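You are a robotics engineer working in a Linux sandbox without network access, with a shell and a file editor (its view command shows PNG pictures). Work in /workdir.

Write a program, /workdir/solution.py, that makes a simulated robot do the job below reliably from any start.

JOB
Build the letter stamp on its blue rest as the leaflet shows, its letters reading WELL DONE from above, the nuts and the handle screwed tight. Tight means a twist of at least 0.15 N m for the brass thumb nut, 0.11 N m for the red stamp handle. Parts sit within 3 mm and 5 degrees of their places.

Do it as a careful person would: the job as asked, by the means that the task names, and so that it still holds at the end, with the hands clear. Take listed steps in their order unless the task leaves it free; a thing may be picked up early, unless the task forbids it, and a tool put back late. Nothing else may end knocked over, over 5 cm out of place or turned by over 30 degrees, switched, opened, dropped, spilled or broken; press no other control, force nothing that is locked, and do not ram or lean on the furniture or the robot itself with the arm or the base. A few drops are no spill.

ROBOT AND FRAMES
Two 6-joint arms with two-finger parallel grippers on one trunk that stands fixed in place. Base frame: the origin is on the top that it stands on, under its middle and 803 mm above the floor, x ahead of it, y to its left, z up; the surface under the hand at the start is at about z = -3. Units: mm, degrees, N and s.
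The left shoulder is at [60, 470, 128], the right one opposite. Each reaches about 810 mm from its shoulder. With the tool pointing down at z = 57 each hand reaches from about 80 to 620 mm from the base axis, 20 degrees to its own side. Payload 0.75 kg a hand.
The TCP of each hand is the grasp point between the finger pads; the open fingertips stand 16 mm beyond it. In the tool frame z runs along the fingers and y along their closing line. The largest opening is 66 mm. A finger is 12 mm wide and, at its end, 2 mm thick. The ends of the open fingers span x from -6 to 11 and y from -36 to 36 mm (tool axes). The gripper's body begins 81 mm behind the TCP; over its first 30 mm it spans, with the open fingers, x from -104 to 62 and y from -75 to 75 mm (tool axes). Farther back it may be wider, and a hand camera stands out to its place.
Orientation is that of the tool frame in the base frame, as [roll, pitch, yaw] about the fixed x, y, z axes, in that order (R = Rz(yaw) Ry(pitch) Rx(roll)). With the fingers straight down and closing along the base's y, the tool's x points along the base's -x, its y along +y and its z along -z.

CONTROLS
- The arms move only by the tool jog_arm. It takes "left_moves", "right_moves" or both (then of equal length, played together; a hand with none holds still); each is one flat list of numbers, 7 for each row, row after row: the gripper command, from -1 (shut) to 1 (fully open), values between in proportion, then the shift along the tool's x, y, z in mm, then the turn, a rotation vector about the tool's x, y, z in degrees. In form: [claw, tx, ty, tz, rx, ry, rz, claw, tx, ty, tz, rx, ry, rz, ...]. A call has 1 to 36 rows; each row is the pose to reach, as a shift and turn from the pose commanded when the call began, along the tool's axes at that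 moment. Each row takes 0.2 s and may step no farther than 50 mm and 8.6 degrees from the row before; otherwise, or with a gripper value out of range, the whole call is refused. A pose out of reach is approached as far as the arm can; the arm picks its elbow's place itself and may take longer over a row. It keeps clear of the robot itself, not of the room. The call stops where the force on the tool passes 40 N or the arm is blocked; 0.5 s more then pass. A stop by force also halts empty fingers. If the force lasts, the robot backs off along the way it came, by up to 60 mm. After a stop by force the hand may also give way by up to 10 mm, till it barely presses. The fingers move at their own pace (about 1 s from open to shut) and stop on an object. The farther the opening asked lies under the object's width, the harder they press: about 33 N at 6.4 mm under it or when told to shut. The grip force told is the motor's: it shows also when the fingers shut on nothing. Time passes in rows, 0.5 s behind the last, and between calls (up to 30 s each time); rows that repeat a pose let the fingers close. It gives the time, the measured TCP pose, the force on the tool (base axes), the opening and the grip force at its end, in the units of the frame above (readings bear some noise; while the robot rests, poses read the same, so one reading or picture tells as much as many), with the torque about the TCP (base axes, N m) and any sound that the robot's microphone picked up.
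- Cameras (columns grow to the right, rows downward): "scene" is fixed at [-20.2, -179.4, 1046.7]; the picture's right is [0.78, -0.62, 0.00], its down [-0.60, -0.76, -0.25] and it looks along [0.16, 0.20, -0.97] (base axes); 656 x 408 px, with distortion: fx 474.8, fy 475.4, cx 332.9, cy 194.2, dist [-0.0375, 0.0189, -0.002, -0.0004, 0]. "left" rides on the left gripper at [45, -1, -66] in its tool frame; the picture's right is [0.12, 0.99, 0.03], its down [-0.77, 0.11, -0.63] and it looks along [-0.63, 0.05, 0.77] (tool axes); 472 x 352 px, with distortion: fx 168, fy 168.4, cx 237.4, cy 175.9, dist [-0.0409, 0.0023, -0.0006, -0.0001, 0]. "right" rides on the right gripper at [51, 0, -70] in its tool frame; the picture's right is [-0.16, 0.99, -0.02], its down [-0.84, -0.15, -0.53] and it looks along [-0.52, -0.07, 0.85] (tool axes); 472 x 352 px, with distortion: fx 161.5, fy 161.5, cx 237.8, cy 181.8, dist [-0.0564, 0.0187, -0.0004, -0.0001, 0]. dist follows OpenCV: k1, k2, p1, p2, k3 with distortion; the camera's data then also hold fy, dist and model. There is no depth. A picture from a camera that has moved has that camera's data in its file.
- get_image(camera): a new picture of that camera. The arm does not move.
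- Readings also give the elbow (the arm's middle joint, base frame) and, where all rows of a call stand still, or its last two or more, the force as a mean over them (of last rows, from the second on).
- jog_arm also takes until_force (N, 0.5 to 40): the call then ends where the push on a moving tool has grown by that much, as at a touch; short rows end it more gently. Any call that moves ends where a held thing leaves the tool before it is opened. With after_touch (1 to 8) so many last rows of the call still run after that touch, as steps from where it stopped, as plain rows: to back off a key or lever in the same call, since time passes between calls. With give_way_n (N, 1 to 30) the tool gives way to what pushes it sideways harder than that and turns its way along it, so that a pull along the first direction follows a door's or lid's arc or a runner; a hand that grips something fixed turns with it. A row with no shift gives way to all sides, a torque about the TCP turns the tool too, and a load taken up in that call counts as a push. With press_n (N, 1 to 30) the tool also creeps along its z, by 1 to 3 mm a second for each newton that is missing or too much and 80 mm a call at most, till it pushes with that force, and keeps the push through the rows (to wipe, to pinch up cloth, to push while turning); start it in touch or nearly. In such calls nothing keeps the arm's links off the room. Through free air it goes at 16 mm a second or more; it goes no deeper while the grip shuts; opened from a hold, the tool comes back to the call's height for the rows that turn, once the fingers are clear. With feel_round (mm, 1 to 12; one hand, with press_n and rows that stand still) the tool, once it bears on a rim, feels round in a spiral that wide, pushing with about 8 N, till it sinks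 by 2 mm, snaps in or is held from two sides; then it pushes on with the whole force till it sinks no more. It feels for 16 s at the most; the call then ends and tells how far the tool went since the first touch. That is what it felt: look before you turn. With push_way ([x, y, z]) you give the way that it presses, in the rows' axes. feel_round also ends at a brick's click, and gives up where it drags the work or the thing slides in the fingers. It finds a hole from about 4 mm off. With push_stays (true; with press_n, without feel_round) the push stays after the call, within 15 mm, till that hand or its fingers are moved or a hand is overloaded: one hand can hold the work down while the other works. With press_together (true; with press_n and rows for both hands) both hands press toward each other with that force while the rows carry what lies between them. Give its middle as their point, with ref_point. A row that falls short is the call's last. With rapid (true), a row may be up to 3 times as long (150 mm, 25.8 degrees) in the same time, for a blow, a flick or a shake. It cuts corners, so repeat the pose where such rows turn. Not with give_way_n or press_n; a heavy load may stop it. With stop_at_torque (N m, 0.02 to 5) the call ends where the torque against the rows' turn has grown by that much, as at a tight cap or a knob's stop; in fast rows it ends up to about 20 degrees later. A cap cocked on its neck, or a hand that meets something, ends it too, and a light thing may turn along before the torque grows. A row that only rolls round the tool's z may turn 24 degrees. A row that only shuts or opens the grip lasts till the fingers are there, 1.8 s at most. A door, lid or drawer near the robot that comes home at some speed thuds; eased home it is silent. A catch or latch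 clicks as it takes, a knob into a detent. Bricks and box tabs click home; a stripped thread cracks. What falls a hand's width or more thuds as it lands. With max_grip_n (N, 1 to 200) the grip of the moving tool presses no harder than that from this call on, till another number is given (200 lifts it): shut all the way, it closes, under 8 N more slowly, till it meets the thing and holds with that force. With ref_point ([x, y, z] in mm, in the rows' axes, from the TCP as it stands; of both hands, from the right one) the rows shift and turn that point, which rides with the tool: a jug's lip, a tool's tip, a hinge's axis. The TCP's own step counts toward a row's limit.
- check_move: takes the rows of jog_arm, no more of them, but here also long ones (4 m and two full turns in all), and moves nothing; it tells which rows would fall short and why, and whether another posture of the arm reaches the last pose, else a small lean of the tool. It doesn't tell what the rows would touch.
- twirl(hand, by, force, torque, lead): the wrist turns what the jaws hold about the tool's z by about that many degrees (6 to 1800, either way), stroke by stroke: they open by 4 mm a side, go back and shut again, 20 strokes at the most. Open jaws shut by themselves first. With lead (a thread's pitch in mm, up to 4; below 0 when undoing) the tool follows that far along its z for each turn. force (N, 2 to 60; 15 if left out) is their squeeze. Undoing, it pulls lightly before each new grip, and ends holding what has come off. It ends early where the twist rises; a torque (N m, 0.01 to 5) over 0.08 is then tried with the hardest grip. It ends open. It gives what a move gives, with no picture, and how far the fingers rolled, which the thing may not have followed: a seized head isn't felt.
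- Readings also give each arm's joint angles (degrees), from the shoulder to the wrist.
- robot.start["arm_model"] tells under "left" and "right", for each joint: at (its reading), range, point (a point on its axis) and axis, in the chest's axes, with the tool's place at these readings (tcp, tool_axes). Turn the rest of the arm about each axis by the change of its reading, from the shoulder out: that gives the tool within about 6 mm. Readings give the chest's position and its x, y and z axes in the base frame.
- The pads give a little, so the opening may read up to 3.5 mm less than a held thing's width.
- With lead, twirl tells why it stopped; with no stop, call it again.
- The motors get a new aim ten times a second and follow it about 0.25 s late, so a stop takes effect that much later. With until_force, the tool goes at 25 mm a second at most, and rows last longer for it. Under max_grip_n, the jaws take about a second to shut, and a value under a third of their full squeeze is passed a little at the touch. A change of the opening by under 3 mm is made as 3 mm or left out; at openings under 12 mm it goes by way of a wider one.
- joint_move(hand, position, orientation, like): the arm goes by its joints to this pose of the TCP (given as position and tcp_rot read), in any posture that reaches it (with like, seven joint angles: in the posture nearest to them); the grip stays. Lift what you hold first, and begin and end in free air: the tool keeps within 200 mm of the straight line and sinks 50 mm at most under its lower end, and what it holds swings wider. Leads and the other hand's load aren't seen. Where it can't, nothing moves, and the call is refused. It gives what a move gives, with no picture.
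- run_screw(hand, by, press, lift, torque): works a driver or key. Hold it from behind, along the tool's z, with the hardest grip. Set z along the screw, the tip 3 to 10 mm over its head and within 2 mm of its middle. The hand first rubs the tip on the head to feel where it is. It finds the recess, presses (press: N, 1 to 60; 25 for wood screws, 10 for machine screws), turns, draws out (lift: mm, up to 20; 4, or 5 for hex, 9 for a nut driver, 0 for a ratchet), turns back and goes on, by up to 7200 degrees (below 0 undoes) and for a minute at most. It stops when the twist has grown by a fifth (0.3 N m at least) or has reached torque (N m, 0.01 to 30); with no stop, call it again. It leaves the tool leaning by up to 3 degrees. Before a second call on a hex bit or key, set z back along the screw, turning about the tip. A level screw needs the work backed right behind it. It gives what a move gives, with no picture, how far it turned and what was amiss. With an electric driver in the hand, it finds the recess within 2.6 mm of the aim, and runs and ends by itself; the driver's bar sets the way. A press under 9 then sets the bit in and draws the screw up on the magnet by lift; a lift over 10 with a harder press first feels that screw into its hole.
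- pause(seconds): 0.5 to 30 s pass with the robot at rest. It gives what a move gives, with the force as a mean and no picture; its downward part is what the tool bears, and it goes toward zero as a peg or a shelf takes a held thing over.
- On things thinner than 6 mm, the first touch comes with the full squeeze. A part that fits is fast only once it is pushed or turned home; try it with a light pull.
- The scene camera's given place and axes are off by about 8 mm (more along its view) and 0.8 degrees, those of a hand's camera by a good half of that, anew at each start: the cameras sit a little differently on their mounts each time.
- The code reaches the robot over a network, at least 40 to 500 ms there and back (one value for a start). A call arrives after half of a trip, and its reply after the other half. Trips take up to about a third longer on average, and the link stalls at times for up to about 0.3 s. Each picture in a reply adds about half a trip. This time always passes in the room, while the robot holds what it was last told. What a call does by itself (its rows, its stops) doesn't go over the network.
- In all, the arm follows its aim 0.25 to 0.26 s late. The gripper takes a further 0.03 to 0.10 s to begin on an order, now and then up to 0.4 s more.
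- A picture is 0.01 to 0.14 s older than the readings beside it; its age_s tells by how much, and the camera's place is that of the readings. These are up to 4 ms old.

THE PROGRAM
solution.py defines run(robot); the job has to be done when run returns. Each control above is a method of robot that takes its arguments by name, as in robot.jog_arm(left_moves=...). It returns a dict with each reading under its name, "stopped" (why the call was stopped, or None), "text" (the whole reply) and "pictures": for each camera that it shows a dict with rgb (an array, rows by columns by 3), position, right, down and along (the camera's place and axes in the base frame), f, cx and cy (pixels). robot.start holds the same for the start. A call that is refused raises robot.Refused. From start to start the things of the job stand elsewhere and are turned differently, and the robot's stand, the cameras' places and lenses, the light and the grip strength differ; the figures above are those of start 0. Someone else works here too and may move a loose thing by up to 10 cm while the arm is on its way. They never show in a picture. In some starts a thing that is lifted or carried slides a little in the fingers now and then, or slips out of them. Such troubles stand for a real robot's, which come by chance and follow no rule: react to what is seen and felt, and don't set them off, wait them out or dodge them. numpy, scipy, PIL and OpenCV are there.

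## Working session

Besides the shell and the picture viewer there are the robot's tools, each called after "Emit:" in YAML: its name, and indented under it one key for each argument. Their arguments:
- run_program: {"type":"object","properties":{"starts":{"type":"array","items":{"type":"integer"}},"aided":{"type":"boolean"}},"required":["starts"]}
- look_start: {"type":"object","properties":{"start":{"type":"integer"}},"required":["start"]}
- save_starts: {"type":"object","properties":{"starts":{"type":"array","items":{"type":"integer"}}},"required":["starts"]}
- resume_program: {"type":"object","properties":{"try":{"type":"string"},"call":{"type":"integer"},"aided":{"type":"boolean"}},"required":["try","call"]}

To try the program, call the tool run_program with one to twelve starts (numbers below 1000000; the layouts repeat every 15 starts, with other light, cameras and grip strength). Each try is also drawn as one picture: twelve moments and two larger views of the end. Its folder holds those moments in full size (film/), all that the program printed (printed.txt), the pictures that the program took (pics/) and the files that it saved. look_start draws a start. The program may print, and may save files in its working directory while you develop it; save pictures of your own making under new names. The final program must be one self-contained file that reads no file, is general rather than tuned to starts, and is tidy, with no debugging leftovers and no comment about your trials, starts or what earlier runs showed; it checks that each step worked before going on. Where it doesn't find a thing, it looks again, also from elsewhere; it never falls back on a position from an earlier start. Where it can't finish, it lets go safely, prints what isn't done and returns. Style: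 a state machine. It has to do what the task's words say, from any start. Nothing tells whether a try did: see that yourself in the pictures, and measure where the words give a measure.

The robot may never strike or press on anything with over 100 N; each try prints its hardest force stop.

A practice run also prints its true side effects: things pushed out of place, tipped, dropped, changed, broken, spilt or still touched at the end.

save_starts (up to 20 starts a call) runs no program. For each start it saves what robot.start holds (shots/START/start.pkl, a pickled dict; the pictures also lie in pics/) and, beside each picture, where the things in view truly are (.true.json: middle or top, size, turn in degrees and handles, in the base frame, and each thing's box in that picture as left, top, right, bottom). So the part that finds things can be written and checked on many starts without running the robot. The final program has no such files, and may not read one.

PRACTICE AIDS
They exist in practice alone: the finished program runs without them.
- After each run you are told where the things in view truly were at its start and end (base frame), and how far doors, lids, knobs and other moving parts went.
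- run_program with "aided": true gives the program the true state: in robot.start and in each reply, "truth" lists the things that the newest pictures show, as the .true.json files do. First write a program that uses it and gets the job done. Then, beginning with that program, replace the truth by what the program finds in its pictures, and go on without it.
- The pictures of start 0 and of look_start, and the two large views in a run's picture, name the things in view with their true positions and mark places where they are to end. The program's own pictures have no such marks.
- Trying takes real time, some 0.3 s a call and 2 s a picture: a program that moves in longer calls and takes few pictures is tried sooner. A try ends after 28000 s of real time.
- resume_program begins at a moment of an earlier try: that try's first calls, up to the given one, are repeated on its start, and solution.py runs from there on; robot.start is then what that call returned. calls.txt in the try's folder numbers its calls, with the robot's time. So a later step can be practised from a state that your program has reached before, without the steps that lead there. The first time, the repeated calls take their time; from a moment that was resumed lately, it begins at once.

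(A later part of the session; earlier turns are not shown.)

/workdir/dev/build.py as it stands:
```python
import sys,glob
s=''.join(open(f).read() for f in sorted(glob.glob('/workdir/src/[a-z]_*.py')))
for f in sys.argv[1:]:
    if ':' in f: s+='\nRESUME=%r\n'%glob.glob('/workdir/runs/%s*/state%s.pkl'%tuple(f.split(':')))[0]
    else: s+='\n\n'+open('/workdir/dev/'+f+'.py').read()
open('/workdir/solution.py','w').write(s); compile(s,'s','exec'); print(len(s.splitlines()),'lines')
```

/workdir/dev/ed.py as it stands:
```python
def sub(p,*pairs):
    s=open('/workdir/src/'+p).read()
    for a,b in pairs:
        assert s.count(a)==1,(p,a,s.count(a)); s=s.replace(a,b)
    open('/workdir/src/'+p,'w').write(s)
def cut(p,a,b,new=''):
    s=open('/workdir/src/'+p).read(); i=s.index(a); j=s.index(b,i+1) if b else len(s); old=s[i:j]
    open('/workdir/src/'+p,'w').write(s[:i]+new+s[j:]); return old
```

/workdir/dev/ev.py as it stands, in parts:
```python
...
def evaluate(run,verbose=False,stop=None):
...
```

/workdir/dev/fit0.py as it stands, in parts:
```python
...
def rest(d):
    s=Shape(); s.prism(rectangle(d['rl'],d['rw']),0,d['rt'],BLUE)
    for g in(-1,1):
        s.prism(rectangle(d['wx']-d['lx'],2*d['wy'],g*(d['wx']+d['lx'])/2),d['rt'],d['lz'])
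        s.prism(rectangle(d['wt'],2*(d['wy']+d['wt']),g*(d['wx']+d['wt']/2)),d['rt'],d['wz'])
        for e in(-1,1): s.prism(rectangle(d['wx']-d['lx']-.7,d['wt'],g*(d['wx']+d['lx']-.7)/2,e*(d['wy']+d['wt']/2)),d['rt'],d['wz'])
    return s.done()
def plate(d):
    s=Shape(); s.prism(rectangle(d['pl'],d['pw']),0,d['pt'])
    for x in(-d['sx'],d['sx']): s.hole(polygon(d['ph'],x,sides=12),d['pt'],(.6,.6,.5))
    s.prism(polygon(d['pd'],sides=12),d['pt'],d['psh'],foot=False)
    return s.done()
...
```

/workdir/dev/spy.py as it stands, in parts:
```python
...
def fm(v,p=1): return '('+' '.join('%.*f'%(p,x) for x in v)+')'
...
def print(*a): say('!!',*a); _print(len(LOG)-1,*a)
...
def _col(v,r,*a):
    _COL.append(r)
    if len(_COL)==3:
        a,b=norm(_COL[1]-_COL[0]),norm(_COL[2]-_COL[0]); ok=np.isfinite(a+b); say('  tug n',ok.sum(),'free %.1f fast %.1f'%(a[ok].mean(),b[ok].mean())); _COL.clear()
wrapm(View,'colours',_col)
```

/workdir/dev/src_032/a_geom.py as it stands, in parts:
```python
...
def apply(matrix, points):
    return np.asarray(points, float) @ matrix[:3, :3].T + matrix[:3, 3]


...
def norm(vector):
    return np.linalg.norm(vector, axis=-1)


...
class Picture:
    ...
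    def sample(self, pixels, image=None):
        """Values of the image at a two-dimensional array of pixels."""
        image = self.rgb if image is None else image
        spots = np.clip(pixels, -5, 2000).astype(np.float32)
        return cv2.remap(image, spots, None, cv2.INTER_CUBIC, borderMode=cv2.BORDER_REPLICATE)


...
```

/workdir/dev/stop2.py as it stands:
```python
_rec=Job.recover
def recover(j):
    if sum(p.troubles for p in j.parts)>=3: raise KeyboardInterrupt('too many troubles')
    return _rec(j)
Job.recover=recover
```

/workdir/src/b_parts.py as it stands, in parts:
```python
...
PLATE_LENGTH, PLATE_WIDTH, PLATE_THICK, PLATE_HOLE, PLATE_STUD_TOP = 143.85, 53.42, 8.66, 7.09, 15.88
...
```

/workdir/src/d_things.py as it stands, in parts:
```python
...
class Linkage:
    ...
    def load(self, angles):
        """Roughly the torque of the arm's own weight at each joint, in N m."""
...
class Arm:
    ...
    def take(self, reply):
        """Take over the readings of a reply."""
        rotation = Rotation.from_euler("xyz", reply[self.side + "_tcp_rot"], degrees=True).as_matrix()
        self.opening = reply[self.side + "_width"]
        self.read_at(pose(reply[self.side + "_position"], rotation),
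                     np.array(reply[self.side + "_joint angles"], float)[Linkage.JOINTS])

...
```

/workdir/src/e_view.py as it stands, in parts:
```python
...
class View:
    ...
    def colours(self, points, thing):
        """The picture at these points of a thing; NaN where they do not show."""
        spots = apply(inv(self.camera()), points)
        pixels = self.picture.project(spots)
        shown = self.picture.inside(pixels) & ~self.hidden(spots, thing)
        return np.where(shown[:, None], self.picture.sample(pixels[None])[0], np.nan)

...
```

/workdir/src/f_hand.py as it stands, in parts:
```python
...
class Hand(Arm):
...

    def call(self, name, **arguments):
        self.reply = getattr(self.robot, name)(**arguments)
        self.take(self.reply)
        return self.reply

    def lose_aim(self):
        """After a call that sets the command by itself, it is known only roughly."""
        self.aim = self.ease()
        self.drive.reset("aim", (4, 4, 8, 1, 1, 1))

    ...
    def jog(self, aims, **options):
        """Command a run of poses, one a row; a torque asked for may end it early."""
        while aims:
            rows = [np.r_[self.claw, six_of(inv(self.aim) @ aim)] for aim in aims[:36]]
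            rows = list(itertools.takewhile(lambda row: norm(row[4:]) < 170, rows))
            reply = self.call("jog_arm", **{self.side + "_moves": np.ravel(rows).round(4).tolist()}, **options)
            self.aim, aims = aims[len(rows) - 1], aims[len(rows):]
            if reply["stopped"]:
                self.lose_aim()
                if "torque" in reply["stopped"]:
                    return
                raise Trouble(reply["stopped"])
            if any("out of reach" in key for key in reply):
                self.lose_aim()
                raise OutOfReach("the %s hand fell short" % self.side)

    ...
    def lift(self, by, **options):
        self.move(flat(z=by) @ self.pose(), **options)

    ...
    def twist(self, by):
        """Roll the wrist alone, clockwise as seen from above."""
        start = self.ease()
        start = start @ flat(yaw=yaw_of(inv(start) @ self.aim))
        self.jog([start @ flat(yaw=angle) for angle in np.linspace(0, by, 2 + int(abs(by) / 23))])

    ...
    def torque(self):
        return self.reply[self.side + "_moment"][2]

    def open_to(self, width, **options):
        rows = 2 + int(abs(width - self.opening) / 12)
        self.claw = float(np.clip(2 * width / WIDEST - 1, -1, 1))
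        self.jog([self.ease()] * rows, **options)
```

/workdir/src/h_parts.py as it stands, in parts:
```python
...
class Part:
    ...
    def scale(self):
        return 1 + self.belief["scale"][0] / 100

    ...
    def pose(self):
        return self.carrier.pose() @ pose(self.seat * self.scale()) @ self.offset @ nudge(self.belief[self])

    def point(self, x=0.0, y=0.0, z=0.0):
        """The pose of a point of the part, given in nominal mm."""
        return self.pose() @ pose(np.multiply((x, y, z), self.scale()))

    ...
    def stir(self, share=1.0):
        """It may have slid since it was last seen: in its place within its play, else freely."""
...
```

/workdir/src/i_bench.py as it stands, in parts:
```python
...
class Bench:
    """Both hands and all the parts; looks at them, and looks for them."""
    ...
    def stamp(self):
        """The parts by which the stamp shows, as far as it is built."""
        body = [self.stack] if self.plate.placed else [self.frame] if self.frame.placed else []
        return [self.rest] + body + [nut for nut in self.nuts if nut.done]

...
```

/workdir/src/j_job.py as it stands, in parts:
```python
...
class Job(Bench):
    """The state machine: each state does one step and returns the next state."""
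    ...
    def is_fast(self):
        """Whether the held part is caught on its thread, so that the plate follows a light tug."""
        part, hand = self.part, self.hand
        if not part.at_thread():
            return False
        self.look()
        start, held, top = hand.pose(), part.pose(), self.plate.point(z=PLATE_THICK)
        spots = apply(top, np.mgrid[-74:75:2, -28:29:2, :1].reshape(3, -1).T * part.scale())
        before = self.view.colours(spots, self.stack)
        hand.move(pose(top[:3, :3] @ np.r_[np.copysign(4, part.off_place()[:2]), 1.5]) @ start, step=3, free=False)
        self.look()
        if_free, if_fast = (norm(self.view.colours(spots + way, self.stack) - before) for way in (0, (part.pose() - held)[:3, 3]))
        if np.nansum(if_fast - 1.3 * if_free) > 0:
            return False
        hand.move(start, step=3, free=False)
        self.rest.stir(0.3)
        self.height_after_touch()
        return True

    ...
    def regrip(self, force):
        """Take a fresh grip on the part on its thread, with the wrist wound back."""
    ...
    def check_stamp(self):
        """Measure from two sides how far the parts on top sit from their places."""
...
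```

```bash
cd /workdir; sed -n '/look 658/,$p' runs/037_start49/say.txt | cut -c1-170 | grep -v "^ look" | tail -42; grep -h -A12 "TIGHTEN handle" runs/0[23]*/say.txt | grep "twist [0-9]* 2 " | awk '{printf "%s:%s ",$2,$7} END{print ""}'; grep -l -i "crack" runs/*/say.txt runs/*/printed.txt 2>/dev/null
```

```text
  twist 661 -321 j7 -152.5 M 0.00 lag -0.2 w 45.6 F (0 0 -0) (-1.9 -0.5 41.5)
  go 663 r (135 27 76) err (0.4 -0.8 -1.0) 0.2 F (0 8 0) j7 -153
  go 664 r (134 26 76) err (-0.4 -1.3 -0.9) 0.3 F (-1 -5 -1) j7 -153
  go 665 r (134 28 78) err (-0.2 0.3 0.4) 0.2 F (0 -3 0) j7 -153
  claw 666 0 30.0 11.6
  twist 668 321 j7 167.5 M 0.02 lag 0.3 w 30.0 F (1 5 -1) (0.8 -1.4 40.7)
SCREW handle t=1433 s=0.986
  claw 669 46 46.2 0.0
  twist 671 -320 j7 -152.4 M -0.01 lag -0.4 w 46.2 F (0 -3 -1) (0.6 -2.3 40.7)
  go 673 r (137 27 77) err (0.8 -1.1 1.2) 0.3 F (-0 -4 0) j7 -153
  go 674 r (136 27 75) err (0.1 -0.6 -0.5) 0.1 F (-1 -5 -2) j7 -153
  claw 675 0 30.0 12.7
  twist 677 321 j7 166.3 M 0.17 lag 1.6 w 30.0 F (1 2 -0) (0.4 -2.7 38.7)
SCREW handle t=1457 s=0.986
  claw 678 46 46.2 0.0
  twist 680 -319 j7 -152.4 M 0.00 lag -0.4 w 46.2 F (0 -2 -1) (0.3 -2.9 39.2)
  go 682 r (137 29 76) err (0.9 0.6 0.5) 0.2 F (0 -7 -0) j7 -153
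  claw 683 0 30.0 12.6
   # 684 {'stopped': 'stopped in row 2 (right hand): the torque grew by the amount asked; the commande'}
  twist 684 321 j7 -150.1 M -0.23 lag 0.1 w 30.0 F (-1 -4 1) (-0.9 -1.3 41.5)
TIGHTEN handle t=1470 s=0.986
  claw 685 46 45.9 0.1
  twist 686 -1 j7 -152.7 M 0.00 lag 1.2 w 45.9 F (-1 -3 -0) (-0.4 -1.2 41.4)
  go 688 r (136 29 77) err (-0.1 1.2 1.9) 1.3 F (1 6 0) j7 -155
  go 689 r (135 27 73) err (-0.5 -1.6 -2.2) 0.4 F (-0 7 0) j7 -154
  go 690 r (137 27 77) err (0.7 -0.9 1.6) 0.2 F (-1 -3 -0) j7 -154
  claw 691 0 29.7 32.9
  twist 692 2 j7 -153.4 M 0.21 lag 1.6 w 29.7 F (0 5 3) (-1.1 -2.6 41.1)
  twist 693 2 j7 -151.6 M 0.22 lag 1.9 w 29.7 F (1 4 4) (-1.3 -2.5 40.9)
  twist 694 2 j7 -150.4 M 0.38 lag 2.7 w 29.7 F (1 4 4) (-1.4 -2.5 40.9)
CENTRE handle t=1485 s=0.986
RELEASE handle t=1485 s=0.986
  claw 696 46 45.9 0.0
  go 697 r (135 29 121) err (-0.4 0.6 -0.8) 0.3 F (0 1 -2) j7 -150
SNAP 698
CHECK_STAMP handle t=1490 s=0.986
  go 700 r (149 17 125) err (2.2 -0.8 -0.1) 0.3 F (1 7 2) j7 131
  go 703 r (151 33 127) err (-0.5 -1.6 1.8) 0.2 F (-2 -6 -1) j7 60
FINISH handle t=1510 s=0.987
  claw 706 66 65.9 0.0
  go 707 r (280 -311 135) err (-0.5 -1.1 -0.3) 0.4 F (3 2 1) j7 38
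!! The stamp is built.
689:0.21 690:0.21 691:0.23 530:0.16 531:0.21 532:0.22 533:0.22 640:0.12 641:0.25 642:0.21 643:0.25 703:0.16 704:0.24 705:0.26 692:0.21 693:0.22 694:0.38 
```

```bash
cd /workdir; export OMP_NUM_THREADS=1; cat > dev/pull2.py <<'E'
import pickle,cv2,numpy as np
L=pickle.load(open('/workdir/runs/037_start49/log.pkl','rb'))
def im(i): return cv2.imdecode(L[i][2]['pictures']['right']['rgb'],1).astype(float)
for a,b in((341,343),(459,461),(357,359),(491,493)):
    print(a,b,im(a).mean((0,1)).round(0),im(b).mean((0,1)).round(0))
cv2.imwrite('/workdir/v/a.png',np.vstack([np.hstack([im(a),im(b)])[60:,:,::-1] for a,b in((341,343),(459,461))]))
E
python dev/pull2.py
```

```text
341 343 [87. 67. 33.] [74. 57. 28.]
459 461 [75. 59. 32.] [87. 70. 39.]
357 359 [82. 63. 30.] [79. 60. 29.]
491 493 [69. 58. 34.] [73. 61. 36.][ WARN:0@0.098] global loadsave.cpp:1063 imwrite_ Unsupported depth image for selected encoder is fallbacked to CV_8U.
```

View /workdir/v/a.png

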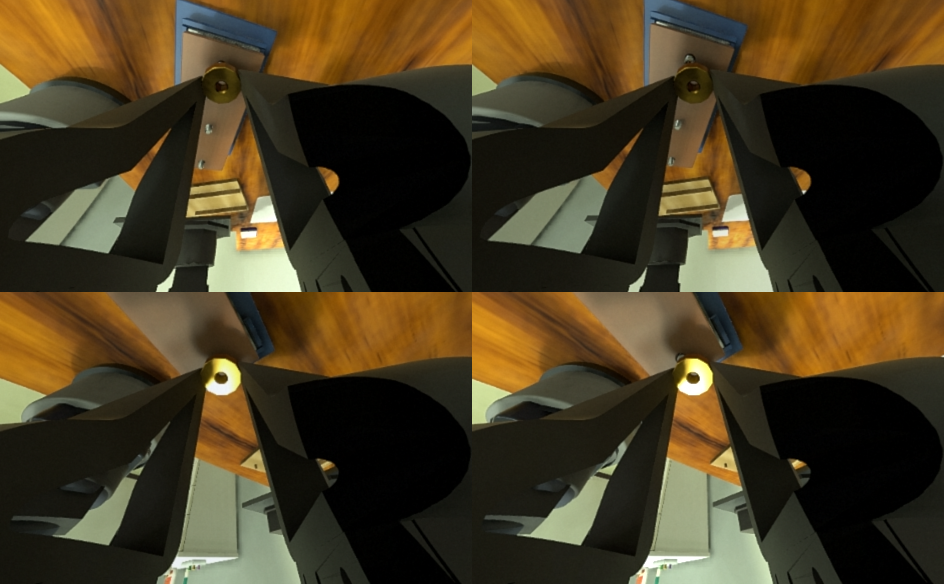

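```bash
cd /workdir; export OMP_NUM_THREADS=1; cat > /tmp/e.py <<'E'
exec(open('/workdir/dev/ed.py').read())
sub('e_view.py',('''"""The picture at these points of a thing; NaN where they do not show."""''','''"""The picture at these points of a thing, whatever its exposure; NaN where they do not show."""'''),
('self.picture.sample(pixels[None])[0], np.nan)','self.picture.sample(pixels[None])[0] / self.picture.rgb.mean((0, 1)), np.nan)'))
E
grep -q "whatever its exposure" src/e_view.py || python /tmp/e.py; sed -i "s/'free %.1f fast %.1f'/'free %.2f fast %.2f'/" dev/spy.py
cat > dev/pull.py <<'E'
import sys; sys.argv=sys.argv[:1]
exec(open('/workdir/dev/ev.py').read())
_l=Bench.look; H={}
def look(j,*ps):
    i=j.robot.i; p=j.part; r=_l(j,*ps)
    if i in WANT:
        if i-2==H.get('i'):
            a,b=(norm(j.view.colours(H['s']+w,j.stack)-H['b']) for w in (0,(p.pose()-H['p'])[:3,3])); ok=np.isfinite(a+b)
            print(i,'%.2f %.2f ratio %.2f sq %.2f'%(a[ok].mean(),b[ok].mean(),b[ok].mean()/a[ok].mean(),np.sqrt((b[ok]**2).mean()/(a[ok]**2).mean())),(p.pose()-H['p'])[:3,3].round(1))
        else:
            H['i']=i; H['p']=p.pose(); H['s']=apply(j.plate.point(z=PLATE_THICK),np.mgrid[-74:75:2,-28:29:2,:1].reshape(3,-1).T*p.scale()); H['b']=j.view.colours(H['s'],j.stack)
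    return r
Bench.look=look
import os
a,b='/workdir/runs/035_start49/','/workdir/runs/037_start49/'; c='/workdir/runs/937_start49/'; os.makedirs(c,exist_ok=True)
La,Lb=(pickle.load(open(x+'log.pkl','rb')) for x in(a,b)); Ea,Eb=(pickle.load(open(x+'trace.pkl','rb')) for x in(a,b))
k=[n for n,e in enumerate(Ea) if e[0]=='look' and e[2]==313][0]
pickle.dump(La[:314]+Lb[314:],open(c+'log.pkl','wb')); pickle.dump(Ea[:k+1]+Eb,open(c+'trace.pkl','wb'))
WANT=[e[2] for e in Eb if e[0]=='look' and e[6].startswith('is_fast')]
evaluate('937',stop=660)
E
python dev/pull.py; rm -rf runs/937_start49
```

```text
329 0.19 0.32 ratio 1.65 sq 1.74 [ 1.8 -5.8  0.4]
336 0.13 0.36 ratio 2.84 sq 4.05 [ 2.8 -5.2  1.1]
343 0.17 0.39 ratio 2.27 sq 2.05 [ 2.3 -4.   0.6]
359 0.24 0.14 ratio 0.59 sq 0.57 [-1.5 -1.4  1.6]
461 0.19 0.22 ratio 1.12 sq 1.65 [ 1.8 -3.9  0.5]
470 0.17 0.46 ratio 2.68 sq 2.54 [ 2.2 -6.1  0.7]
477 0.19 0.23 ratio 1.21 sq 1.83 [ 1.6 -4.4  0.7]
493 0.09 0.05 ratio 0.56 sq 0.67 [-0.3 -1.8  0.2]
628 0.24 0.38 ratio 1.55 sq 1.62 [ 4.1 -5.   1.1]
635 0.12 0.38 ratio 3.25 sq 3.34 [ 3.3 -4.9  0.6]
642 0.21 0.33 ratio 1.58 sq 2.00 [ 3.3 -5.1  1.5]
656 0.11 0.07 ratio 0.63 sq 0.49 [-0.1 -1.   0.5]
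37 re 0.71/2.0/0 fr 0.77/1.8/0 st 0.81/2.1/0 pl 0.80/2.0/0 le 0.68/1.6/0 nu 0.81/1.6/0 ha 0.70/2.6/0 | fr 1.2/2.1 ha 2.0/2.9 le 0.7/1.6 nu 1.2/2.0 onrest 0.9/2.1 pl 0.8/1.1 s=0.987
```

```bash
cd /workdir; cat > /tmp/e.py <<'E'
exec(open('/workdir/dev/ed.py').read())
sub('j_job.py',('if_fast - 1.3 * if_free','if_fast ** 2 - 1.5 * if_free ** 2'))
E
python /tmp/e.py; cat > dev/xg.py <<'E'
def probe(j):
    for j.part in (j.handle,*j.nuts):
        p=j.part; h=j.hand
        _py=Job.place_yaw
        Job.place_yaw=lambda j,g:(lambda y,w:(y-60,w+60))(*_py(j,g))
        j.regrip(200); Job.place_yaw=_py; T=[]
        for _ in range(14): h.twist(-2); T.append(h.torque())
        print('undo',p.name,fm(T,2)); T=[]
        for _ in range(45): h.twist(3); T.append(h.torque())
        print('over',p.name,fm(T,2))
        h.open_to(p.parting); h.lift(45,step=20); j.rest.stir(); j.look(*j.stamp())
    return j.finish
Job.probe=probe; FIRST='probe'
E
python dev/build.py spy xg stop2 037_start49:698
```

```text
1940 lines
```

Emit:
resume_program:
  try: "037_start49"
  call: 698
  aided: true

```text
start 49: the program ran to its end; ended at 1389 s after 4 calls; force stops 0; side effects: none; picture: runs/038_start49/film.png
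truly, at the start (base frame, mm): blue stamp rest middle [143.0, 28.0, 1.0], turned -103.0 degrees; white letter frame middle [89.0, -247.0, 26.0], turned 100.0 degrees; red letter block middle [84.0, 323.0, 11.0], turned -93.0 degrees; yellow letter block middle [40.0, 245.0, 11.0], turned 0.0 degrees; green letter block middle [92.0, 171.0, 11.0], turned -179.0 degrees; green letter block middle [86.0, 285.0, 11.0], turned 93.0 degrees; blue letter block middle [88.0, 247.0, 11.0], turned -3.0 degrees; orange letter block middle [37.0, 321.0, 11.0], turned -173.0 degrees; purple letter block middle [90.0, 209.0, 11.0], turned 96.0 degrees; yellow letter block middle [44.0, 169.0, 11.0], turned -85.0 degrees; brown back plate middle [183.0, -229.0, 16.0], turned -88.0 degrees; brass thumb nut middle [12.0, -223.0, 4.0], turned 142.0 degrees; brass thumb nut middle [32.0, -316.0, 4.0], turned -5.0 degrees; red stamp handle middle [34.0, -265.0, 19.0], turned -174.0 degrees; cream stamp middle [389.0, -520.0, 10.0], turned 104.0 degrees; cream stamp cap middle [389.0, -520.0, -4.0], turned 104.0 degrees
truly, at the end (base frame, mm): blue stamp rest middle [141.0, 28.0, 1.0], turned -102.0 degrees; white letter frame middle [141.0, 27.0, 24.0], turned 78.0 degrees; blue letter block middle [131.0, 60.0, 14.0], turned -102.0 degrees; orange letter block middle [127.0, 40.0, 14.0], turned 78.0 degrees; yellow letter block middle [119.0, 1.0, 14.0], turned -102.0 degrees; brown back plate middle [142.0, 27.0, 35.0], turned -102.0 degrees; brass thumb nut middle [12.0, -223.0, 4.0], turned 142.0 degrees; brass thumb nut middle [150.0, 39.0, 41.0], turned 88.0 degrees; red stamp handle middle [34.0, -265.0, 19.0], turned -174.0 degrees; blank white sheet middle [289.0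, 328.0, -9.0], its own corners [[205.0, 426.0, -7.0], [225.0, 217.0, -6.0], [372.0, 231.0, -9.0], [352.0, 440.0, -9.0]], 100% lying open; pink letter block middle [42.0, 206.0, 11.0], turned -87.0 degrees; letter board middle [64.0, 245.0, -1.0], turned -87.0 degrees; red ink pad lid middle [453.0, 311.0, 2.0], turned to -0.0 degrees (shut 0.0, open 178.0); red ink pad middle [453.0, 310.0, -4.0], turned -78.0 degrees; black letter block middle [39.0, 282.0, 11.0], turned -87.0 degrees; yellow slip middle [254.0, 557.0, -9.0], its own corners [[204.0, 632.0, -7.0], [200.0, 484.0, -9.0], [304.0, 482.0, -6.0], [308.0, 630.0, -9.0]], 100% lying open
truly, parts that move: red ink pad lid turns from 0 (shut) to 178 (open) degrees: -0 at the start, -0 to -0 on the way, -0 at the end; violet ink pad lid turns from 0 (shut) to 178 (open) degrees: -0 at the start, -0 to -0 on the way, -0 at the end; desk lamp switch slides from 0 (shut) to 2 (open) mm: -0 at the start, -0 to -0 on the way, -0 at the end
699 handle: row 1 steps farther than a row can; nothing moved
699 handle: row 1 steps farther than a row can; nothing moved
699 handle: row 1 steps farther than a row can; nothing moved
ine 1886, in run
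    try: begin(Spy(robot))
         ~~~~~^^^^^^^^^^^^
  File "solution.py", line 1882, in begin
    J[0].run(getattr(J[0],FIRST))
    ~~~~~~~~^^^^^^^^^^^^^^^^^^^^^
  File "solution.py", line 1399, in run
    state = state()
  File "solution.py", line 1936, in recover
    if sum(p.troubles for p in j.parts)>=3: raise KeyboardInterrupt('too many troubles')
                                            ^^^^^^^^^^^^^^^^^^^^^^^^^^^^^^^^^^^^^^^^^^^^
KeyboardInterrupt: too many troubles

calls 700 pics 0 (1 0) real 2 cpu 1
```

```bash
cd /workdir; wc -l runs/037_start49/calls.txt runs/038_start49/calls.txt; head -3 runs/037_start49/calls.txt | cut -c1-150; sed -n '312,316p;697,700p' runs/037_start49/calls.txt | cut -c1-100; sed -n '312,316p;697,702p' runs/038_start49/calls.txt | cut -c1-100
```

```text
  707 runs/037_start49/calls.txt
  699 runs/038_start49/calls.txt
 1406 total
1 3.5 s jog_arm
2 6.8 s jog_arm
3 11.2 s jog_arm
312 717.2 s jog_arm
313 717.6 s get_image
314 725.8 s jog_arm
315 726.2 s get_image
316 729.4 s jog_arm
697 1489.7 s jog_arm
698 1490.1 s get_image
699 1498.6 s jog_arm
700 1504.8 s jog_arm
312 717.2 s jog_arm
313 717.6 s get_image
314 725.8 s jog_arm
315 726.2 s get_image
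316 729.4 s jog_arm
697 1385.2 s jog_arm
698 1385.6 s get_image
699 1387.2 s jog_arm
```

```bash
cd /workdir; grep -n "\.call(" src/*.py dev/spy.py dev/x*.py | cut -c1-120; cat > /tmp/e.py <<'E'
exec(open('/workdir/dev/ed.py').read())
cut('f_hand.py','    def call(self, name','    def lose_aim','''    def send(self, rows, options):
        try:
            self.reply = self.robot.jog_arm(**{self.side + "_moves": np.ravel(rows).round(4).tolist()}, **options)
        except self.robot.Refused:
            self.lose_aim()
            raise
        self.take(self.reply)
        return self.reply

''')
sub('f_hand.py',('self.call("jog_arm", **{self.side + "_moves": np.ravel(rows).round(4).tolist()}, **options)','self.send(rows, options)'))
E
python /tmp/e.py; python - <<'E'
s=open('/workdir/dev/xg.py').read()
s=s.replace("Job.probe=probe; FIRST='probe'","Job.probe=probe; _cs=Job.check_stamp\ndef check_stamp(j):\n    r=_cs(j); return j.probe if r==j.finish else r\nJob.check_stamp=check_stamp")
open('/workdir/dev/xg.py','w').write(s)
E
python dev/build.py spy xg stop2; sed -i 's/>=3/>=5/' dev/stop2.py; python dev/build.py spy xg stop2
```

```text
src/f_hand.py:92:            reply = self.call("jog_arm", **{self.side + "_moves": np.ravel(rows).round(4).tolist()}, **
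dev/x3.py:36:            r=R.call('twirl',hand='right',by=720,force=15,torque=.2,lead=1); R.lose_aim()
dev/x7.py:15:    h=j.hand; j.regrip(200); r=h.call('twirl',hand=h.side,by=120,force=15,torque=t,lead=1.0); h.lose_aim()
dev/x8.py:26:            at=h.pose()[:3,3]; h.open_to(45); part.lose(); h.call('pause',seconds=2)
1945 lines
1945 lines
```

Emit:
run_program:
  starts: [53,51,56]
  aided: true

```text
start 53: the program ran to its end; ended at 1777 s after 1131 calls; force stops 0; side effects: word knob is still touched; picture: runs/039_start53/film.png
truly, at the start (base frame, mm): blue stamp rest middle [190.0, 16.0, 4.0], turned -70.0 degrees; white letter frame middle [69.0, -238.0, 28.0], turned 105.0 degrees; red letter block middle [16.0, 183.0, 14.0], turned 85.0 degrees; yellow letter block middle [75.0, 327.0, 14.0], turned -6.0 degrees; green letter block middle [72.0, 290.0, 14.0], turned 177.0 degrees; green letter block middle [62.0, 179.0, 14.0], turned -10.0 degrees; blue letter block middle [69.0, 253.0, 14.0], turned 85.0 degrees; orange letter block middle [65.0, 216.0, 14.0], turned -179.0 degrees; purple letter block middle [29.0, 331.0, 14.0], turned -2.0 degrees; yellow letter block middle [23.0, 257.0, 14.0], turned -9.0 degrees; brown back plate middle [141.0, -213.0, 18.0], turned 107.0 degrees; brass thumb nut middle [-3.0, -200.0, 7.0], turned 52.0 degrees; brass thumb nut middle [36.0, -317.0, 7.0], turned -167.0 degrees; red stamp handle middle [12.0, -254.0, 21.0], turned -16.0 degrees; pink stamp middle [398.0, -571.0, 13.0], turned -69.0 degrees; cream stamp middle [367.0, -576.0, 13.0], turned 117.0 degrees
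truly, at the end (base frame, mm): blue stamp rest middle [189.0, 13.0, 4.0], turned -71.0 degrees; white letter frame middle [189.0, 14.0, 27.0], turned 109.0 degrees; red letter block middle [194.0, 46.0, 17.0], turned -71.0 degrees; yellow letter block middle [202.0, 28.0, 17.0], turned -71.0 degrees; green letter block middle [214.0, -9.0, 17.0], turned -71.0 degrees; green letter block middle [207.0, 10.0, 17.0], turned -71.0 degrees; blue letter block middle [165.0, 36.0, 17.0], turned -71.0 degrees; orange letter block middle [172.0, 18.0, 17.0], turned -71.0 degrees; purple letter block middle [178.0, -1.0, 17.0], turned -71.0 degrees; yellow letter block middle [184.0, -19.0, 17.0], turned -71.0 degrees; brown back plate middle [188.0, 15.0, 36.0], turned 109.0 degrees; brass thumb nut middle [207.0, -39.0, 43.0], turned 137.0 degrees; brass thumb nut middle [171.0, 67.0, 43.0], turned 7.0 degrees; red stamp handle middle [188.0, 15.0, 57.0], turned 172.0 degrees; blank white sheet middle [285.0, 341.0, -6.0], its own corners [[204.0, 440.0, -4.0], [219.0, 231.0, -3.0], [366.0, 242.0, -6.0], [351.0, 451.0, -6.0]], 100% lying open; red ink pad lid middle [473.0, 370.0, 6.0], turned to -0.0 degrees (shut 0.0, open 178.0)
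truly, parts that move: red ink pad lid turns from 0 (shut) to 178 (open) degrees: -0 at the start, -0 to -0 on the way, -0 at the end
492 nut: stopped in row 1 (right hand): the held thing left the tool; the commanded pose is now the measured one
792 undo handle (-0.19 -0.22 -0.17 -0.12 -0.13 -0.13 -0.14 -0.11 -0.10 -0.10 -0.03 -0.04 -0.04 -0.04)
837 over handle (0.03 0.03 0.06 0.07 0.11 0.08 0.16 0.16 0.19 0.19 0.23 0.22 0.43 0.41 0.35 0.37 0.38 0.39 0.44 0.42 0.42 0.36 0.41 0.41 0.39 0.39 0.38 0.34 0.31 0.36 0.39 0.44 0.38 0.36 0.35 0.40 0.42 0.40 0.42 0.31 0.31 0.41 0.40 0.41 0.35)
859 undo nut (-0.14 -0.10 -0.10 -0.04 -0.03 0.01 -0.07 -0.11 -0.20 -0.25 -0.30 -0.32 -0.25 -0.27)
883 nut: stopped in row 2 (right hand): the held thing left the tool; the commanded pose is now the measured one
910 undo handle (-0.20 -0.21 -0.23 -0.23 -0.18 -0.22 -0.15 -0.14 -0.14 -0.06 -0.11 -0.08 -0.08 -0.08)
945 handle: stopped in row 2 (right hand): the held thing left the tool; the commanded pose is now the measured one
972 undo handle (-0.18 -0.25 -0.22 -0.20 -0.19 -0.18 -0.18 -0.14 -0.14 -0.13 -0.11 -0.06 -0.09 -0.09)
1017 over handle (0.02 0.06 0.10 0.11 0.13 0.17 0.20 0.18 0.21 0.19 0.34 0.41 0.37 0.41 0.42 0.34 0.39 0.37 0.41 0.43 0.37 0.34 0.40 0.37 0.37 0.40 0.38 0.34 0.25 0.36 0.41 0.42 0.38 0.34 0.28 0.32 0.40 0.45 0.25 0.24 0.28 0.10 0.23 0.18 0.17)
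1039 undo nut (-0.17 -0.11 -0.06 -0.08 -0.07 -0.05 -0.01 -0.07 -0.13 -0.19 -0.25 -0.27 -0.29 -0.25)
1067 nut: stopped in row 1 (right hand): the held thing left the tool; the commanded pose is now the measured one
1095 undo handle (-0.20 -0.23 -0.23 -0.20 -0.20 -0.19 -0.18 -0.14 -0.15 -0.10 -0.07 -0.11 -0.08 -0.05)
1131 handle: stopped in row 2 (right hand): the held thing left the tool; the commanded pose is now the measured one
bot))
         ~~~~~^^^^^^^^^^^^
  File "solution.py", line 1887, in begin
    else: J[0]=Job(spy); J[0].run(J[0].get_bearings)
                         ~~~~~~~~^^^^^^^^^^^^^^^^^^^
  File "solution.py", line 1403, in run
    state = state()
  File "solution.py", line 1943, in recover
    if sum(p.troubles for p in j.parts)>=5: raise KeyboardInterrupt('too many troubles')
                                            ^^^^^^^^^^^^^^^^^^^^^^^^^^^^^^^^^^^^^^^^^^^^
KeyboardInterrupt: too many troubles

calls 1132 pics 220 (3051 157) real 3265 cpu 58

start 51: the program ran to its end; ended at 1607 s after 832 calls; force stops 0; side effects: word knob is still touched; picture: runs/039_start51/film.png
truly, at the start (base frame, mm): blue stamp rest middle [185.0, -26.0, 5.0], turned -104.0 degrees; white letter frame middle [86.0, -262.0, 29.0], turned 94.0 degrees; red letter block middle [83.0, 224.0, 15.0], turned -65.0 degrees; yellow letter block middle [112.0, 154.0, 15.0], turned 23.0 degrees; green letter block middle [54.0, 171.0, 15.0], turned 115.0 degrees; green letter block middle [26.0, 241.0, 15.0], turned 112.0 degrees; blue letter block middle [126.0, 120.0, 15.0], turned 117.0 degrees; orange letter block middle [98.0, 189.0, 15.0], turned 28.0 degrees; purple letter block middle [83.0, 102.0, 15.0], turned 118.0 degrees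; yellow letter block middle [69.0, 258.0, 15.0], turned -63.0 degrees; brown back plate middle [163.0, -263.0, 19.0], turned -84.0 degrees; brass thumb nut middle [31.0, -216.0, 8.0], turned -120.0 degrees; brass thumb nut middle [37.0, -327.0, 8.0], turned 102.0 degrees; red stamp handle middle [30.0, -258.0, 22.0], turned -129.0 degrees; letter stamp leaflet middle [492.0, -29.0, 117.0], turned -93.0 degrees; red ink pad lid middle [467.0, 297.0, 5.0], turned to -0.0 degrees (shut 0.0, open 178.0)
truly, at the end (base frame, mm): blue stamp rest middle [186.0, -30.0, 5.0], turned -112.0 degrees; white letter frame middle [186.0, -33.0, 36.0], turned 67.0 degrees; red letter block middle [212.0, -12.0, 30.0], turned -112.0 degrees; yellow letter block middle [160.0, -53.0, 23.0], turned -112.0 degrees; green letter block middle [197.0, -47.0, 25.0], turned -112.0 degrees; green letter block middle [189.0, -65.0, 23.0], turned -112.0 degrees; blue letter block middle [182.0, 1.0, 30.0], turned -112.0 degrees; orange letter block middle [175.0, -17.0, 28.0], turned 67.0 degrees; purple letter block middle [168.0, -35.0, 25.0], turned 67.0 degrees; yellow letter block middle [204.0, -29.0, 27.0], turned -112.0 degrees; brown back plate middle [185.0, -34.0, 46.0], turned -113.0 degrees; brass thumb nut middle [207.0, 17.0, 59.0], turned 116.0 degrees; brass thumb nut middle [164.0, -87.0, 46.0], turned -62.0 degrees; red stamp handle middle [184.0, -36.0, 67.0], turned -38.0 degrees; blank white sheet middle [280.0, 322.0, -5.0], its own corners [[198.0, 421.0, -3.0], [215.0, 212.0, -2.0], [362.0, 224.0, -6.0], [345.0, 433.0, -6.0]], 100% lying open; pink letter block middle [69.0, 136.0, 15.0], turned -68.0 degrees
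truly, parts that move: red ink pad lid turns from 0 (shut) to 178 (open) degrees: -0 at the start, -0 to -0 on the way, -0 at the end
305 nut: stopped in row 6 (right hand): the held thing left the tool; the commanded pose is now the measured one
407 nut: stopped in row 2 (right hand): the held thing left the tool; the commanded pose is now the measured one
451 nut: stopped in row 2 (right hand): the held thing left the tool; the commanded pose is now the measured one
738 undo handle (-0.12 -0.23 -0.22 -0.16 -0.16 -0.15 -0.12 -0.13 -0.10 -0.07 -0.08 -0.08 -0.05 -0.06)
772 handle: stopped in row 2 (right hand): the held thing left the tool; the commanded pose is now the measured one
801 undo handle (-0.20 -0.27 -0.20 -0.25 -0.22 -0.15 -0.19 -0.17 -0.15 -0.14 -0.10 -0.10 -0.04 -0.08)
832 handle: stopped in row 2 (right hand): the held thing left the tool; the commanded pose is now the measured one
bot))
         ~~~~~^^^^^^^^^^^^
  File "solution.py", line 1887, in begin
    else: J[0]=Job(spy); J[0].run(J[0].get_bearings)
                         ~~~~~~~~^^^^^^^^^^^^^^^^^^^
  File "solution.py", line 1403, in run
    state = state()
  File "solution.py", line 1943, in recover
    if sum(p.troubles for p in j.parts)>=5: raise KeyboardInterrupt('too many troubles')
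                                            ^^^^^^^^^^^^^^^^^^^^^^^^^^^^^^^^^^^^^^^^^^^^
KeyboardInterrupt: too many troubles

calls 833 pics 184 (2541 178) real 2766 cpu 48

start 56: the program ran to its end; ended at 545 s after 248 calls; force stops 0; side effects: word frame is still touched; word letter is still touched; picture: runs/039_start56/film.png
truly, at the start (base frame, mm): blue stamp rest middle [161.0, -4.0, 5.0], turned -84.0 degrees; white letter frame middle [85.0, -243.0, 30.0], turned 79.0 degrees; red letter block middle [80.0, 196.0, 15.0], turned -105.0 degrees; yellow letter block middle [92.0, 270.0, 15.0], turned -15.0 degrees; green letter block middle [27.0, 167.0, 15.0], turned 75.0 degrees; green letter block middle [52.0, 315.0, 15.0], turned -7.0 degrees; blue letter block middle [99.0, 307.0, 15.0], turned -106.0 degrees; orange letter block middle [40.0, 241.0, 15.0], turned -5.0 degrees; purple letter block middle [73.0, 159.0, 15.0], turned -7.0 degrees; yellow letter block middle [86.0, 233.0, 15.0], turned 80.0 degrees; brown back plate middle [173.0, -262.0, 19.0], turned 83.0 degrees; brass thumb nut middle [37.0, -176.0, 8.0], turned 41.0 degrees; brass thumb nut middle [26.0, -275.0, 8.0], turned -29.0 degrees; red stamp handle middle [26.0, -232.0, 23.0], turned 6.0 degrees; letter stamp leaflet middle [546.0, 67.0, 117.0], turned -84.0 degrees; desk lamp middle [483.0, 608.0, 222.0], turned -88.0 degrees
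truly, at the end (base frame, mm): blue stamp rest middle [161.0, -4.0, 5.0], turned -84.0 degrees; white letter frame middle [162.0, -5.0, 28.0], turned 96.0 degrees; red letter block middle [175.0, 26.0, 18.0], turned -84.0 degrees; yellow letter block middle [94.0, 270.0, 15.0], turned -14.0 degrees; green letter block middle [30.0, 166.0, 15.0], turned 76.0 degrees; green letter block middle [53.0, 314.0, 15.0], turned -7.0 degrees; blue letter block middle [100.0, 307.0, 15.0], turned -105.0 degrees; orange letter block middle [42.0, 240.0, 15.0], turned -4.0 degrees; purple letter block middle [76.0, 158.0, 15.0], turned -7.0 degrees; yellow letter block middle [88.0, 233.0, 15.0], turned 81.0 degrees; brown back plate middle [173.0, -262.0, 19.0], turned 83.0 degrees; brass thumb nut middle [37.0, -176.0, 8.0], turned 41.0 degrees; brass thumb nut middle [26.0, -275.0, 8.0], turned -29.0 degrees; red stamp handle middle [26.0, -232.0, 23.0], turned 6.0 degrees; stamped sheet middle [336.0, -320.0, -5.0], its own corners [[237.0, -214.0, -3.0], [234.0, -427.0, -5.0], [439.0, -427.0, -2.0], [436.0, -212.0, -5.0]], 100% lying open; violet ink pad lid middle [243.0, -492.0, 6.0], turned to -0.0 degrees (shut 0.0, open 178.0)
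truly, parts that move: violet ink pad lid turns from 0 (shut) to 178 (open) degrees: -0 at the start, -0 to -0 on the way, -0 at the end; red ink pad lid turns from 0 (shut) to 178 (open) degrees: -0 at the start, -0 to -0 on the way, -0 at the end
106 frame: the rest is no longer where it stood
160 letter W: it sticks on its way down
181 letter W: it sticks on its way down
220 letter W: it sticks on its way down
248 letter W: it sticks on its way down
bot))
         ~~~~~^^^^^^^^^^^^
  File "solution.py", line 1887, in begin
    else: J[0]=Job(spy); J[0].run(J[0].get_bearings)
                         ~~~~~~~~^^^^^^^^^^^^^^^^^^^
  File "solution.py", line 1403, in run
    state = state()
  File "solution.py", line 1943, in recover
    if sum(p.troubles for p in j.parts)>=5: raise KeyboardInterrupt('too many troubles')
                                            ^^^^^^^^^^^^^^^^^^^^^^^^^^^^^^^^^^^^^^^^^^^^
KeyboardInterrupt: too many troubles

calls 249 pics 103 (452 111) real 592 cpu 30
```

```bash
cd /workdir; grep -v "^  go\|claw" runs/039_start56/say.txt | cut -c1-210 | head -125
```

```text
GET_BEARINGS rest t=0 s=1.000
FIND rest
 look 4 | guess 0.65@157,-4 0.25@105,-8 0.21@153,32
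 look 6 | guess 0.67@157,-4 re:466/0.64/1.6
FOUND rest (166.0 -8.8 -4.9) -86 tilt 0
 look 8 re:408/0.67/0.6
 look 10 re:360/0.60/1.2 re:377/0.59/1.1
 look 12 re:298/0.66/1.6
 look 14 re:249/0.67/1.0
 look 17 re:341/0.78/1.6
 look 19 fi:60/0.75/7.6 re:372/0.76/1.0
 look 21 fi:60/0.38/2.9 re:365/0.72/6.3 re:365/0.72/1.8
 look 23 fi:60/0.60/7.0 re:335/0.55/7.2 re:334/0.79/2.0
SNAP 23
FIND frame
 look 26 | guess 0.75@86,-244 0.32@78,-290 0.22@76,-328
 look 28 | guess 0.73@86,-244 0.11@90,-222 fr:331/0.85/0.8
FOUND frame (86.5 -244.1 10.5) -101 tilt 0
FIND plate
 look 30 | guess 0.31@172,-264 0.25@132,-252 0.18@128,-220
 look 32 | guess 0.28@33,-232 0.27@143,-256 0.27@71,-284
 look 34 | guess 0.59@173,-262 0.24@147,-254 0.22@125,-246
 look 36 | guess 0.60@173,-262 0.29@189,-264 0.24@149,-256 pl:145/0.69/1.3
FOUND plate (174.7 -263.3 10.6) -98 tilt 0
FIND nut
 look 38 | guess 0.20@212,-311 0.20@193,-177 0.18@178,-348
 look 40 | guess 0.20@61,-325 0.17@53,-323 0.16@181,-178
 look 42 | guess 0.18@207,-356 0.15@216,-311 0.15@219,-303
 look 44 | guess 0.61@27,-275 0.61@38,-178 0.22@43,-151
 look 46 | guess 0.66@27,-275 0.17@35,-276 0.09@43,-287 nu:59/0.60/1.8m0.5
FOUND nut (27.3 -275.8 2.9) 4 tilt 0
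FIND nut
 look 48 | guess 0.59@38,-179 0.21@42,-151 0.21@40,-117
 look 50 | guess 0.62@39,-176 0.14@42,-154 0.13@22,-162 nu:43/0.53/1.2m0.5 nu:49/0.24/3.3m0.2 nu:49/0.23/3.5m0.2
 look 52 | guess 0.19@61,-325 0.18@61,-342 0.16@55,-337
 look 54 | guess 0.23@213,-309 0.21@197,-359 0.19@192,-177
 look 56 | guess 0.16@222,-311 0.16@207,-359 0.15@218,-305
 look 58 | guess 0.19@215,-320 0.18@215,-315 0.15@219,-287 nu:48/0.14/2.3m0.2 nu:58/0.22/2.7m0.2 nu:62/0.28/0.9m0.1
 look 60 | guess 0.15@97,129 0.13@170,-95 0.13@211,-3
 look 62 | guess 0.62@38,-176 0.22@45,-144 0.20@43,-128 nu:52/0.53/1.6m0.3 nu:52/0.32/1.4m0.2 nu:52/0.20/0.8m0.2
 look 64 | guess 0.20@42,-121 0.20@41,-104 0.18@44,-140 nu:51/0.20/1.2m0.2 nu:43/0.24/0.6m0.2 nu:58/0.26/2.2m0.2
 look 66 | guess 0.22@214,-384 0.19@194,-335 0.19@199,-377 nu:67/0.26/1.2m0.2 nu:37/0.20/1.3m0.1 nu:54/0.24/1.6m0.1
 look 68 | guess 0.13@181,-93 0.13@174,-94 0.11@209,16
 look 70 | guess 0.17@343,13 0.15@338,-17 0.14@337,-24
 look 72 | guess 0.24@361,33 0.20@364,-36 0.18@369,27
 look 75 fi:60/0.16/1.1 | guess 0.49@105,272 0.39@98,231 0.33@92,234
 look 77 fi:60/0.25/2.5 | guess 0.54@100,269 0.28@108,266 0.12@102,281 nu:57/0.44/3.3m0.4 nu:61/0.39/3.0m0.3 nu:58/0.57/2.4m0.5
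 look 79 fi:60/0.28/2.7 | guess 0.54@93,233 0.11@111,218 0.11@111,212 nu:66/0.52/4.0m0.3 nu:53/0.32/3.2m0.3 nu:49/0.25/3.1m0.3
 look 81 fi:60/0.31/2.7 | guess 0.53@100,272 0.52@92,233 0.27@108,269
 look 83 fi:60/0.40/2.8 | guess 0.22@95,272 0.21@109,269 0.18@131,308
 look 85 fi:60/0.38/2.9 | guess 0.17@383,241 0.16@385,257 0.11@222,353
 look 88 | guess 0.51@38,-178 0.20@41,-119 0.20@42,-149
 look 90 | guess 0.63@39,-176 0.15@45,-155 0.13@23,-164 nu:51/0.67/1.1m0.4
 look 92
 look 93 nu:52/0.71/1.4
FOUND nut (38.2 -177.1 3.3) -1 tilt 0
FIND handle
 look 95 | guess 0.61@26,-231 0.09@33,-244 0.09@-51,-195
 look 97 | guess 0.62@27,-232 0.05@48,-250 0.04@43,-210 ha:55/0.86/3.3
FOUND handle (26.3 -231.8 1.7) -3 tilt 0
GRASP frame t=228 s=0.980
  grip yaw 180 lean 0 cramped 0
 look 99 fr:270/0.79/1.5
 look 102 fr:267/0.70/1.7
CARRY frame t=244 s=0.980
 look 106 fr:254/0.79/1.5 re:155/0.68/5.9 re:159/0.64/6.2 MISSING ['rest'] hand (-30.5 0.1 -17.6) 0.2
!! frame: the rest is no longer where it stood
RECOVER frame t=253 s=0.980
FIND rest
 look 109 fi:60/0.37/2.8 | guess 0.81@163,-4 0.27@111,-8 0.18@171,-40
 look 111 fi:60/0.37/2.8 | guess 0.79@163,-4 re:430/0.76/0.7
 look 113 fi:60/0.37/2.7
 look 114 fi:60/0.35/2.7 re:371/0.55/4.7 re:343/0.71/1.0
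FOUND rest (161.1 -2.2 -6.4) -85 tilt 0
CARRY frame t=260 s=0.980
 look 118 fr:254/0.80/1.0 re:187/0.64/2.7 hand (-30.5 0.1 -17.7) 0.3
SEAT frame t=296 s=0.981
 look 121 fr:254/0.76/0.3 re:79/0.56/5.8 re:73/0.58/4.4 hand (-30.5 0.1 -17.6) 0.3 off (-3.7 -1.4 12.0)
 look 124 fr:254/0.77/3.5 re:88/0.72/2.8 hand (-30.5 0.1 -17.3) 0.3 off (1.4 0.8 4.4)
 look 126 fr:254/0.76/2.4 re:70/0.40/0.8 re:77/0.38/2.5 hand (-30.5 0.1 -17.3) 0.4 off (1.1 0.2 11.5)
 look 129 fr:254/0.78/1.5 re:106/0.71/2.5 hand (-30.6 0.1 -17.2) 0.6 off (0.4 -0.4 1.9)
PUSH_HOME frame t=311 s=0.979
 look 131 fr:253/0.79/0.9 re:121/0.66/2.1 hand (-30.6 0.1 -17.2) 0.7 off (-0.4 -0.4 -0.2)
RELEASE frame t=314 s=0.980
 look 134 re:208/0.66/2.1 fr:275/0.87/0.8 off (0.3 -0.3 0.1)
SNAP 134
FIND letter W
 look 137 fi:60/0.30/2.6 | guess 0.47@82,194 0.22@38,203 0.14@43,239
 look 139 fi:60/0.26/1.2 | guess 0.54@83,194 0.12@79,181 0.10@92,208 W:78/0.76/1.4
FOUND letter W (82.8 194.2 3.0) -107 tilt 0
GRASP letter W t=333 s=0.980
  grip yaw 0 lean 0 cramped 0
 look 141 fi:60/0.73/3.9 W:104/0.77/5.6 W:102/0.80/1.8
 look 144 W:116/0.72/1.4
CARRY letter W t=349 s=0.980
 look 148 W:91/0.74/7.1 W:92/0.76/4.6 re:234/0.55/3.5 re:203/0.70/1.5 fr:181/0.86/2.7 hand (-5.1 0.9 -31.6) 1.8 off (-5.3 3.9 52.1)
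SEAT letter W t=357 s=0.979
 look 150 W:92/0.77/2.7 re:208/0.77/2.8 fr:209/0.83/1.3 hand (-4.9 1.0 -31.8) 1.9 off (1.1 -0.4 21.8)
 look 154 W:86/0.71/2.0 re:216/0.78/1.9 fr:209/0.80/0.6 hand (-5.4 1.1 -31.6) 1.1 off (-0.2 -0.4 11.3)
PUSH_HOME letter W t=367 s=0.978
 look 156 W:91/0.76/1.9 re:213/0.77/1.4 fr:209/0.82/1.0 hand (-5.8 1.1 -31.3) 0.8 off (-0.7 -0.4 7.1)
 look 158 W:91/0.78/3.0 re:214/0.76/1.2 fr:197/0.83/0.5 hand (-6.3 1.1 -30.8) 0.8 off (-1.2 -0.3 7.7)
 look 160 W:92/0.77/2.5 re:211/0.78/1.8 fr:201/0.82/0.8 hand (-6.7 1.1 -30.4) 1.1 off (-1.4 -0.4 8.0)
!! letter W: it sticks on its way down
RECOVER letter W t=377 s=0.978
CARRY letter W t=377 s=0.978
 look 163 W:86/0.78/1.1 re:210/0.76/2.3 fr:190/0.89/4.2 fr:189/0.91/1.6 hand (-6.6 1.1 -30.6) 1.0 off (1.3 -1.5 50.6)
SEAT letter W t=384 s=0.978
 look 165 W:89/0.71/5.0 W:89/0.72/3.5 re:203/0.80/1.3 fr:204/0.86/3.1 hand (-8.9 0.8 -28.4) 3.8 off (-3.3 -0.5 23.8)
 look 170 W:86/0.68/5.0 W:88/0.75/2.9 re:214/0.75/3.2 fr:195/0.86/0.6 hand (-5.8 1.2 -31.3) 1.1 off (4.3 1.3 15.7)
 look 172 W:85/0.77/1.2 re:215/0.76/2.1 fr:205/0.87/1.5 hand (-5.5 1.2 -31.4) 1.0 off (1.1 -0.2 21.9)
 look 175 W:83/0.73/1.1 re:211/0.75/1.4 fr:216/0.80/0.4 hand (-5.7 1.3 -31.4) 1.1 off (0.1 0.1 10.6)
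PUSH_HOME letter W t=404 s=0.977
 look 177 W:78/0.75/0.5 re:203/0.78/1.2 fr:205/0.81/1.1 hand (-5.8 1.3 -31.4) 1.1 off (-0.0 -0.2 6.6)
 look 179 W:77/0.74/0.5 re:202/0.77/1.2 fr:205/0.81/0.8 hand (-5.7 1.3 -31.5) 1.1 off (0.0 -0.2 6.6)
 look 181 W:77/0.72/0.6 re:204/0.77/1.4 fr:210/0.81/0.4 hand (-5.8 1.3 -31.5) 1.2 off (-0.0 -0.2 6.7)
!! letter W: it sticks on its way down
RECOVER letter W t=413 s=0.976
SET_DOWN letter W t=413 s=0.976
SNAP 185
FIND letter W
 look 187 fi:60/0.28/2.9 | guess 0.60@259,140 0.08@242,62 0.08@242,61
 look 189 fi:60/0.32/3.1 | guess 0.65@260,140 0.00@284,121 0.00@274,163 W:77/0.76/1.2
 look 191 fi:60/0.36/3.1
```

```bash
cd /workdir; export OMP_NUM_THREADS=1; python dev/show2.py 039_start56 2 2 0 60 472 352 17 19 21 141
```

```text
(no output)
```

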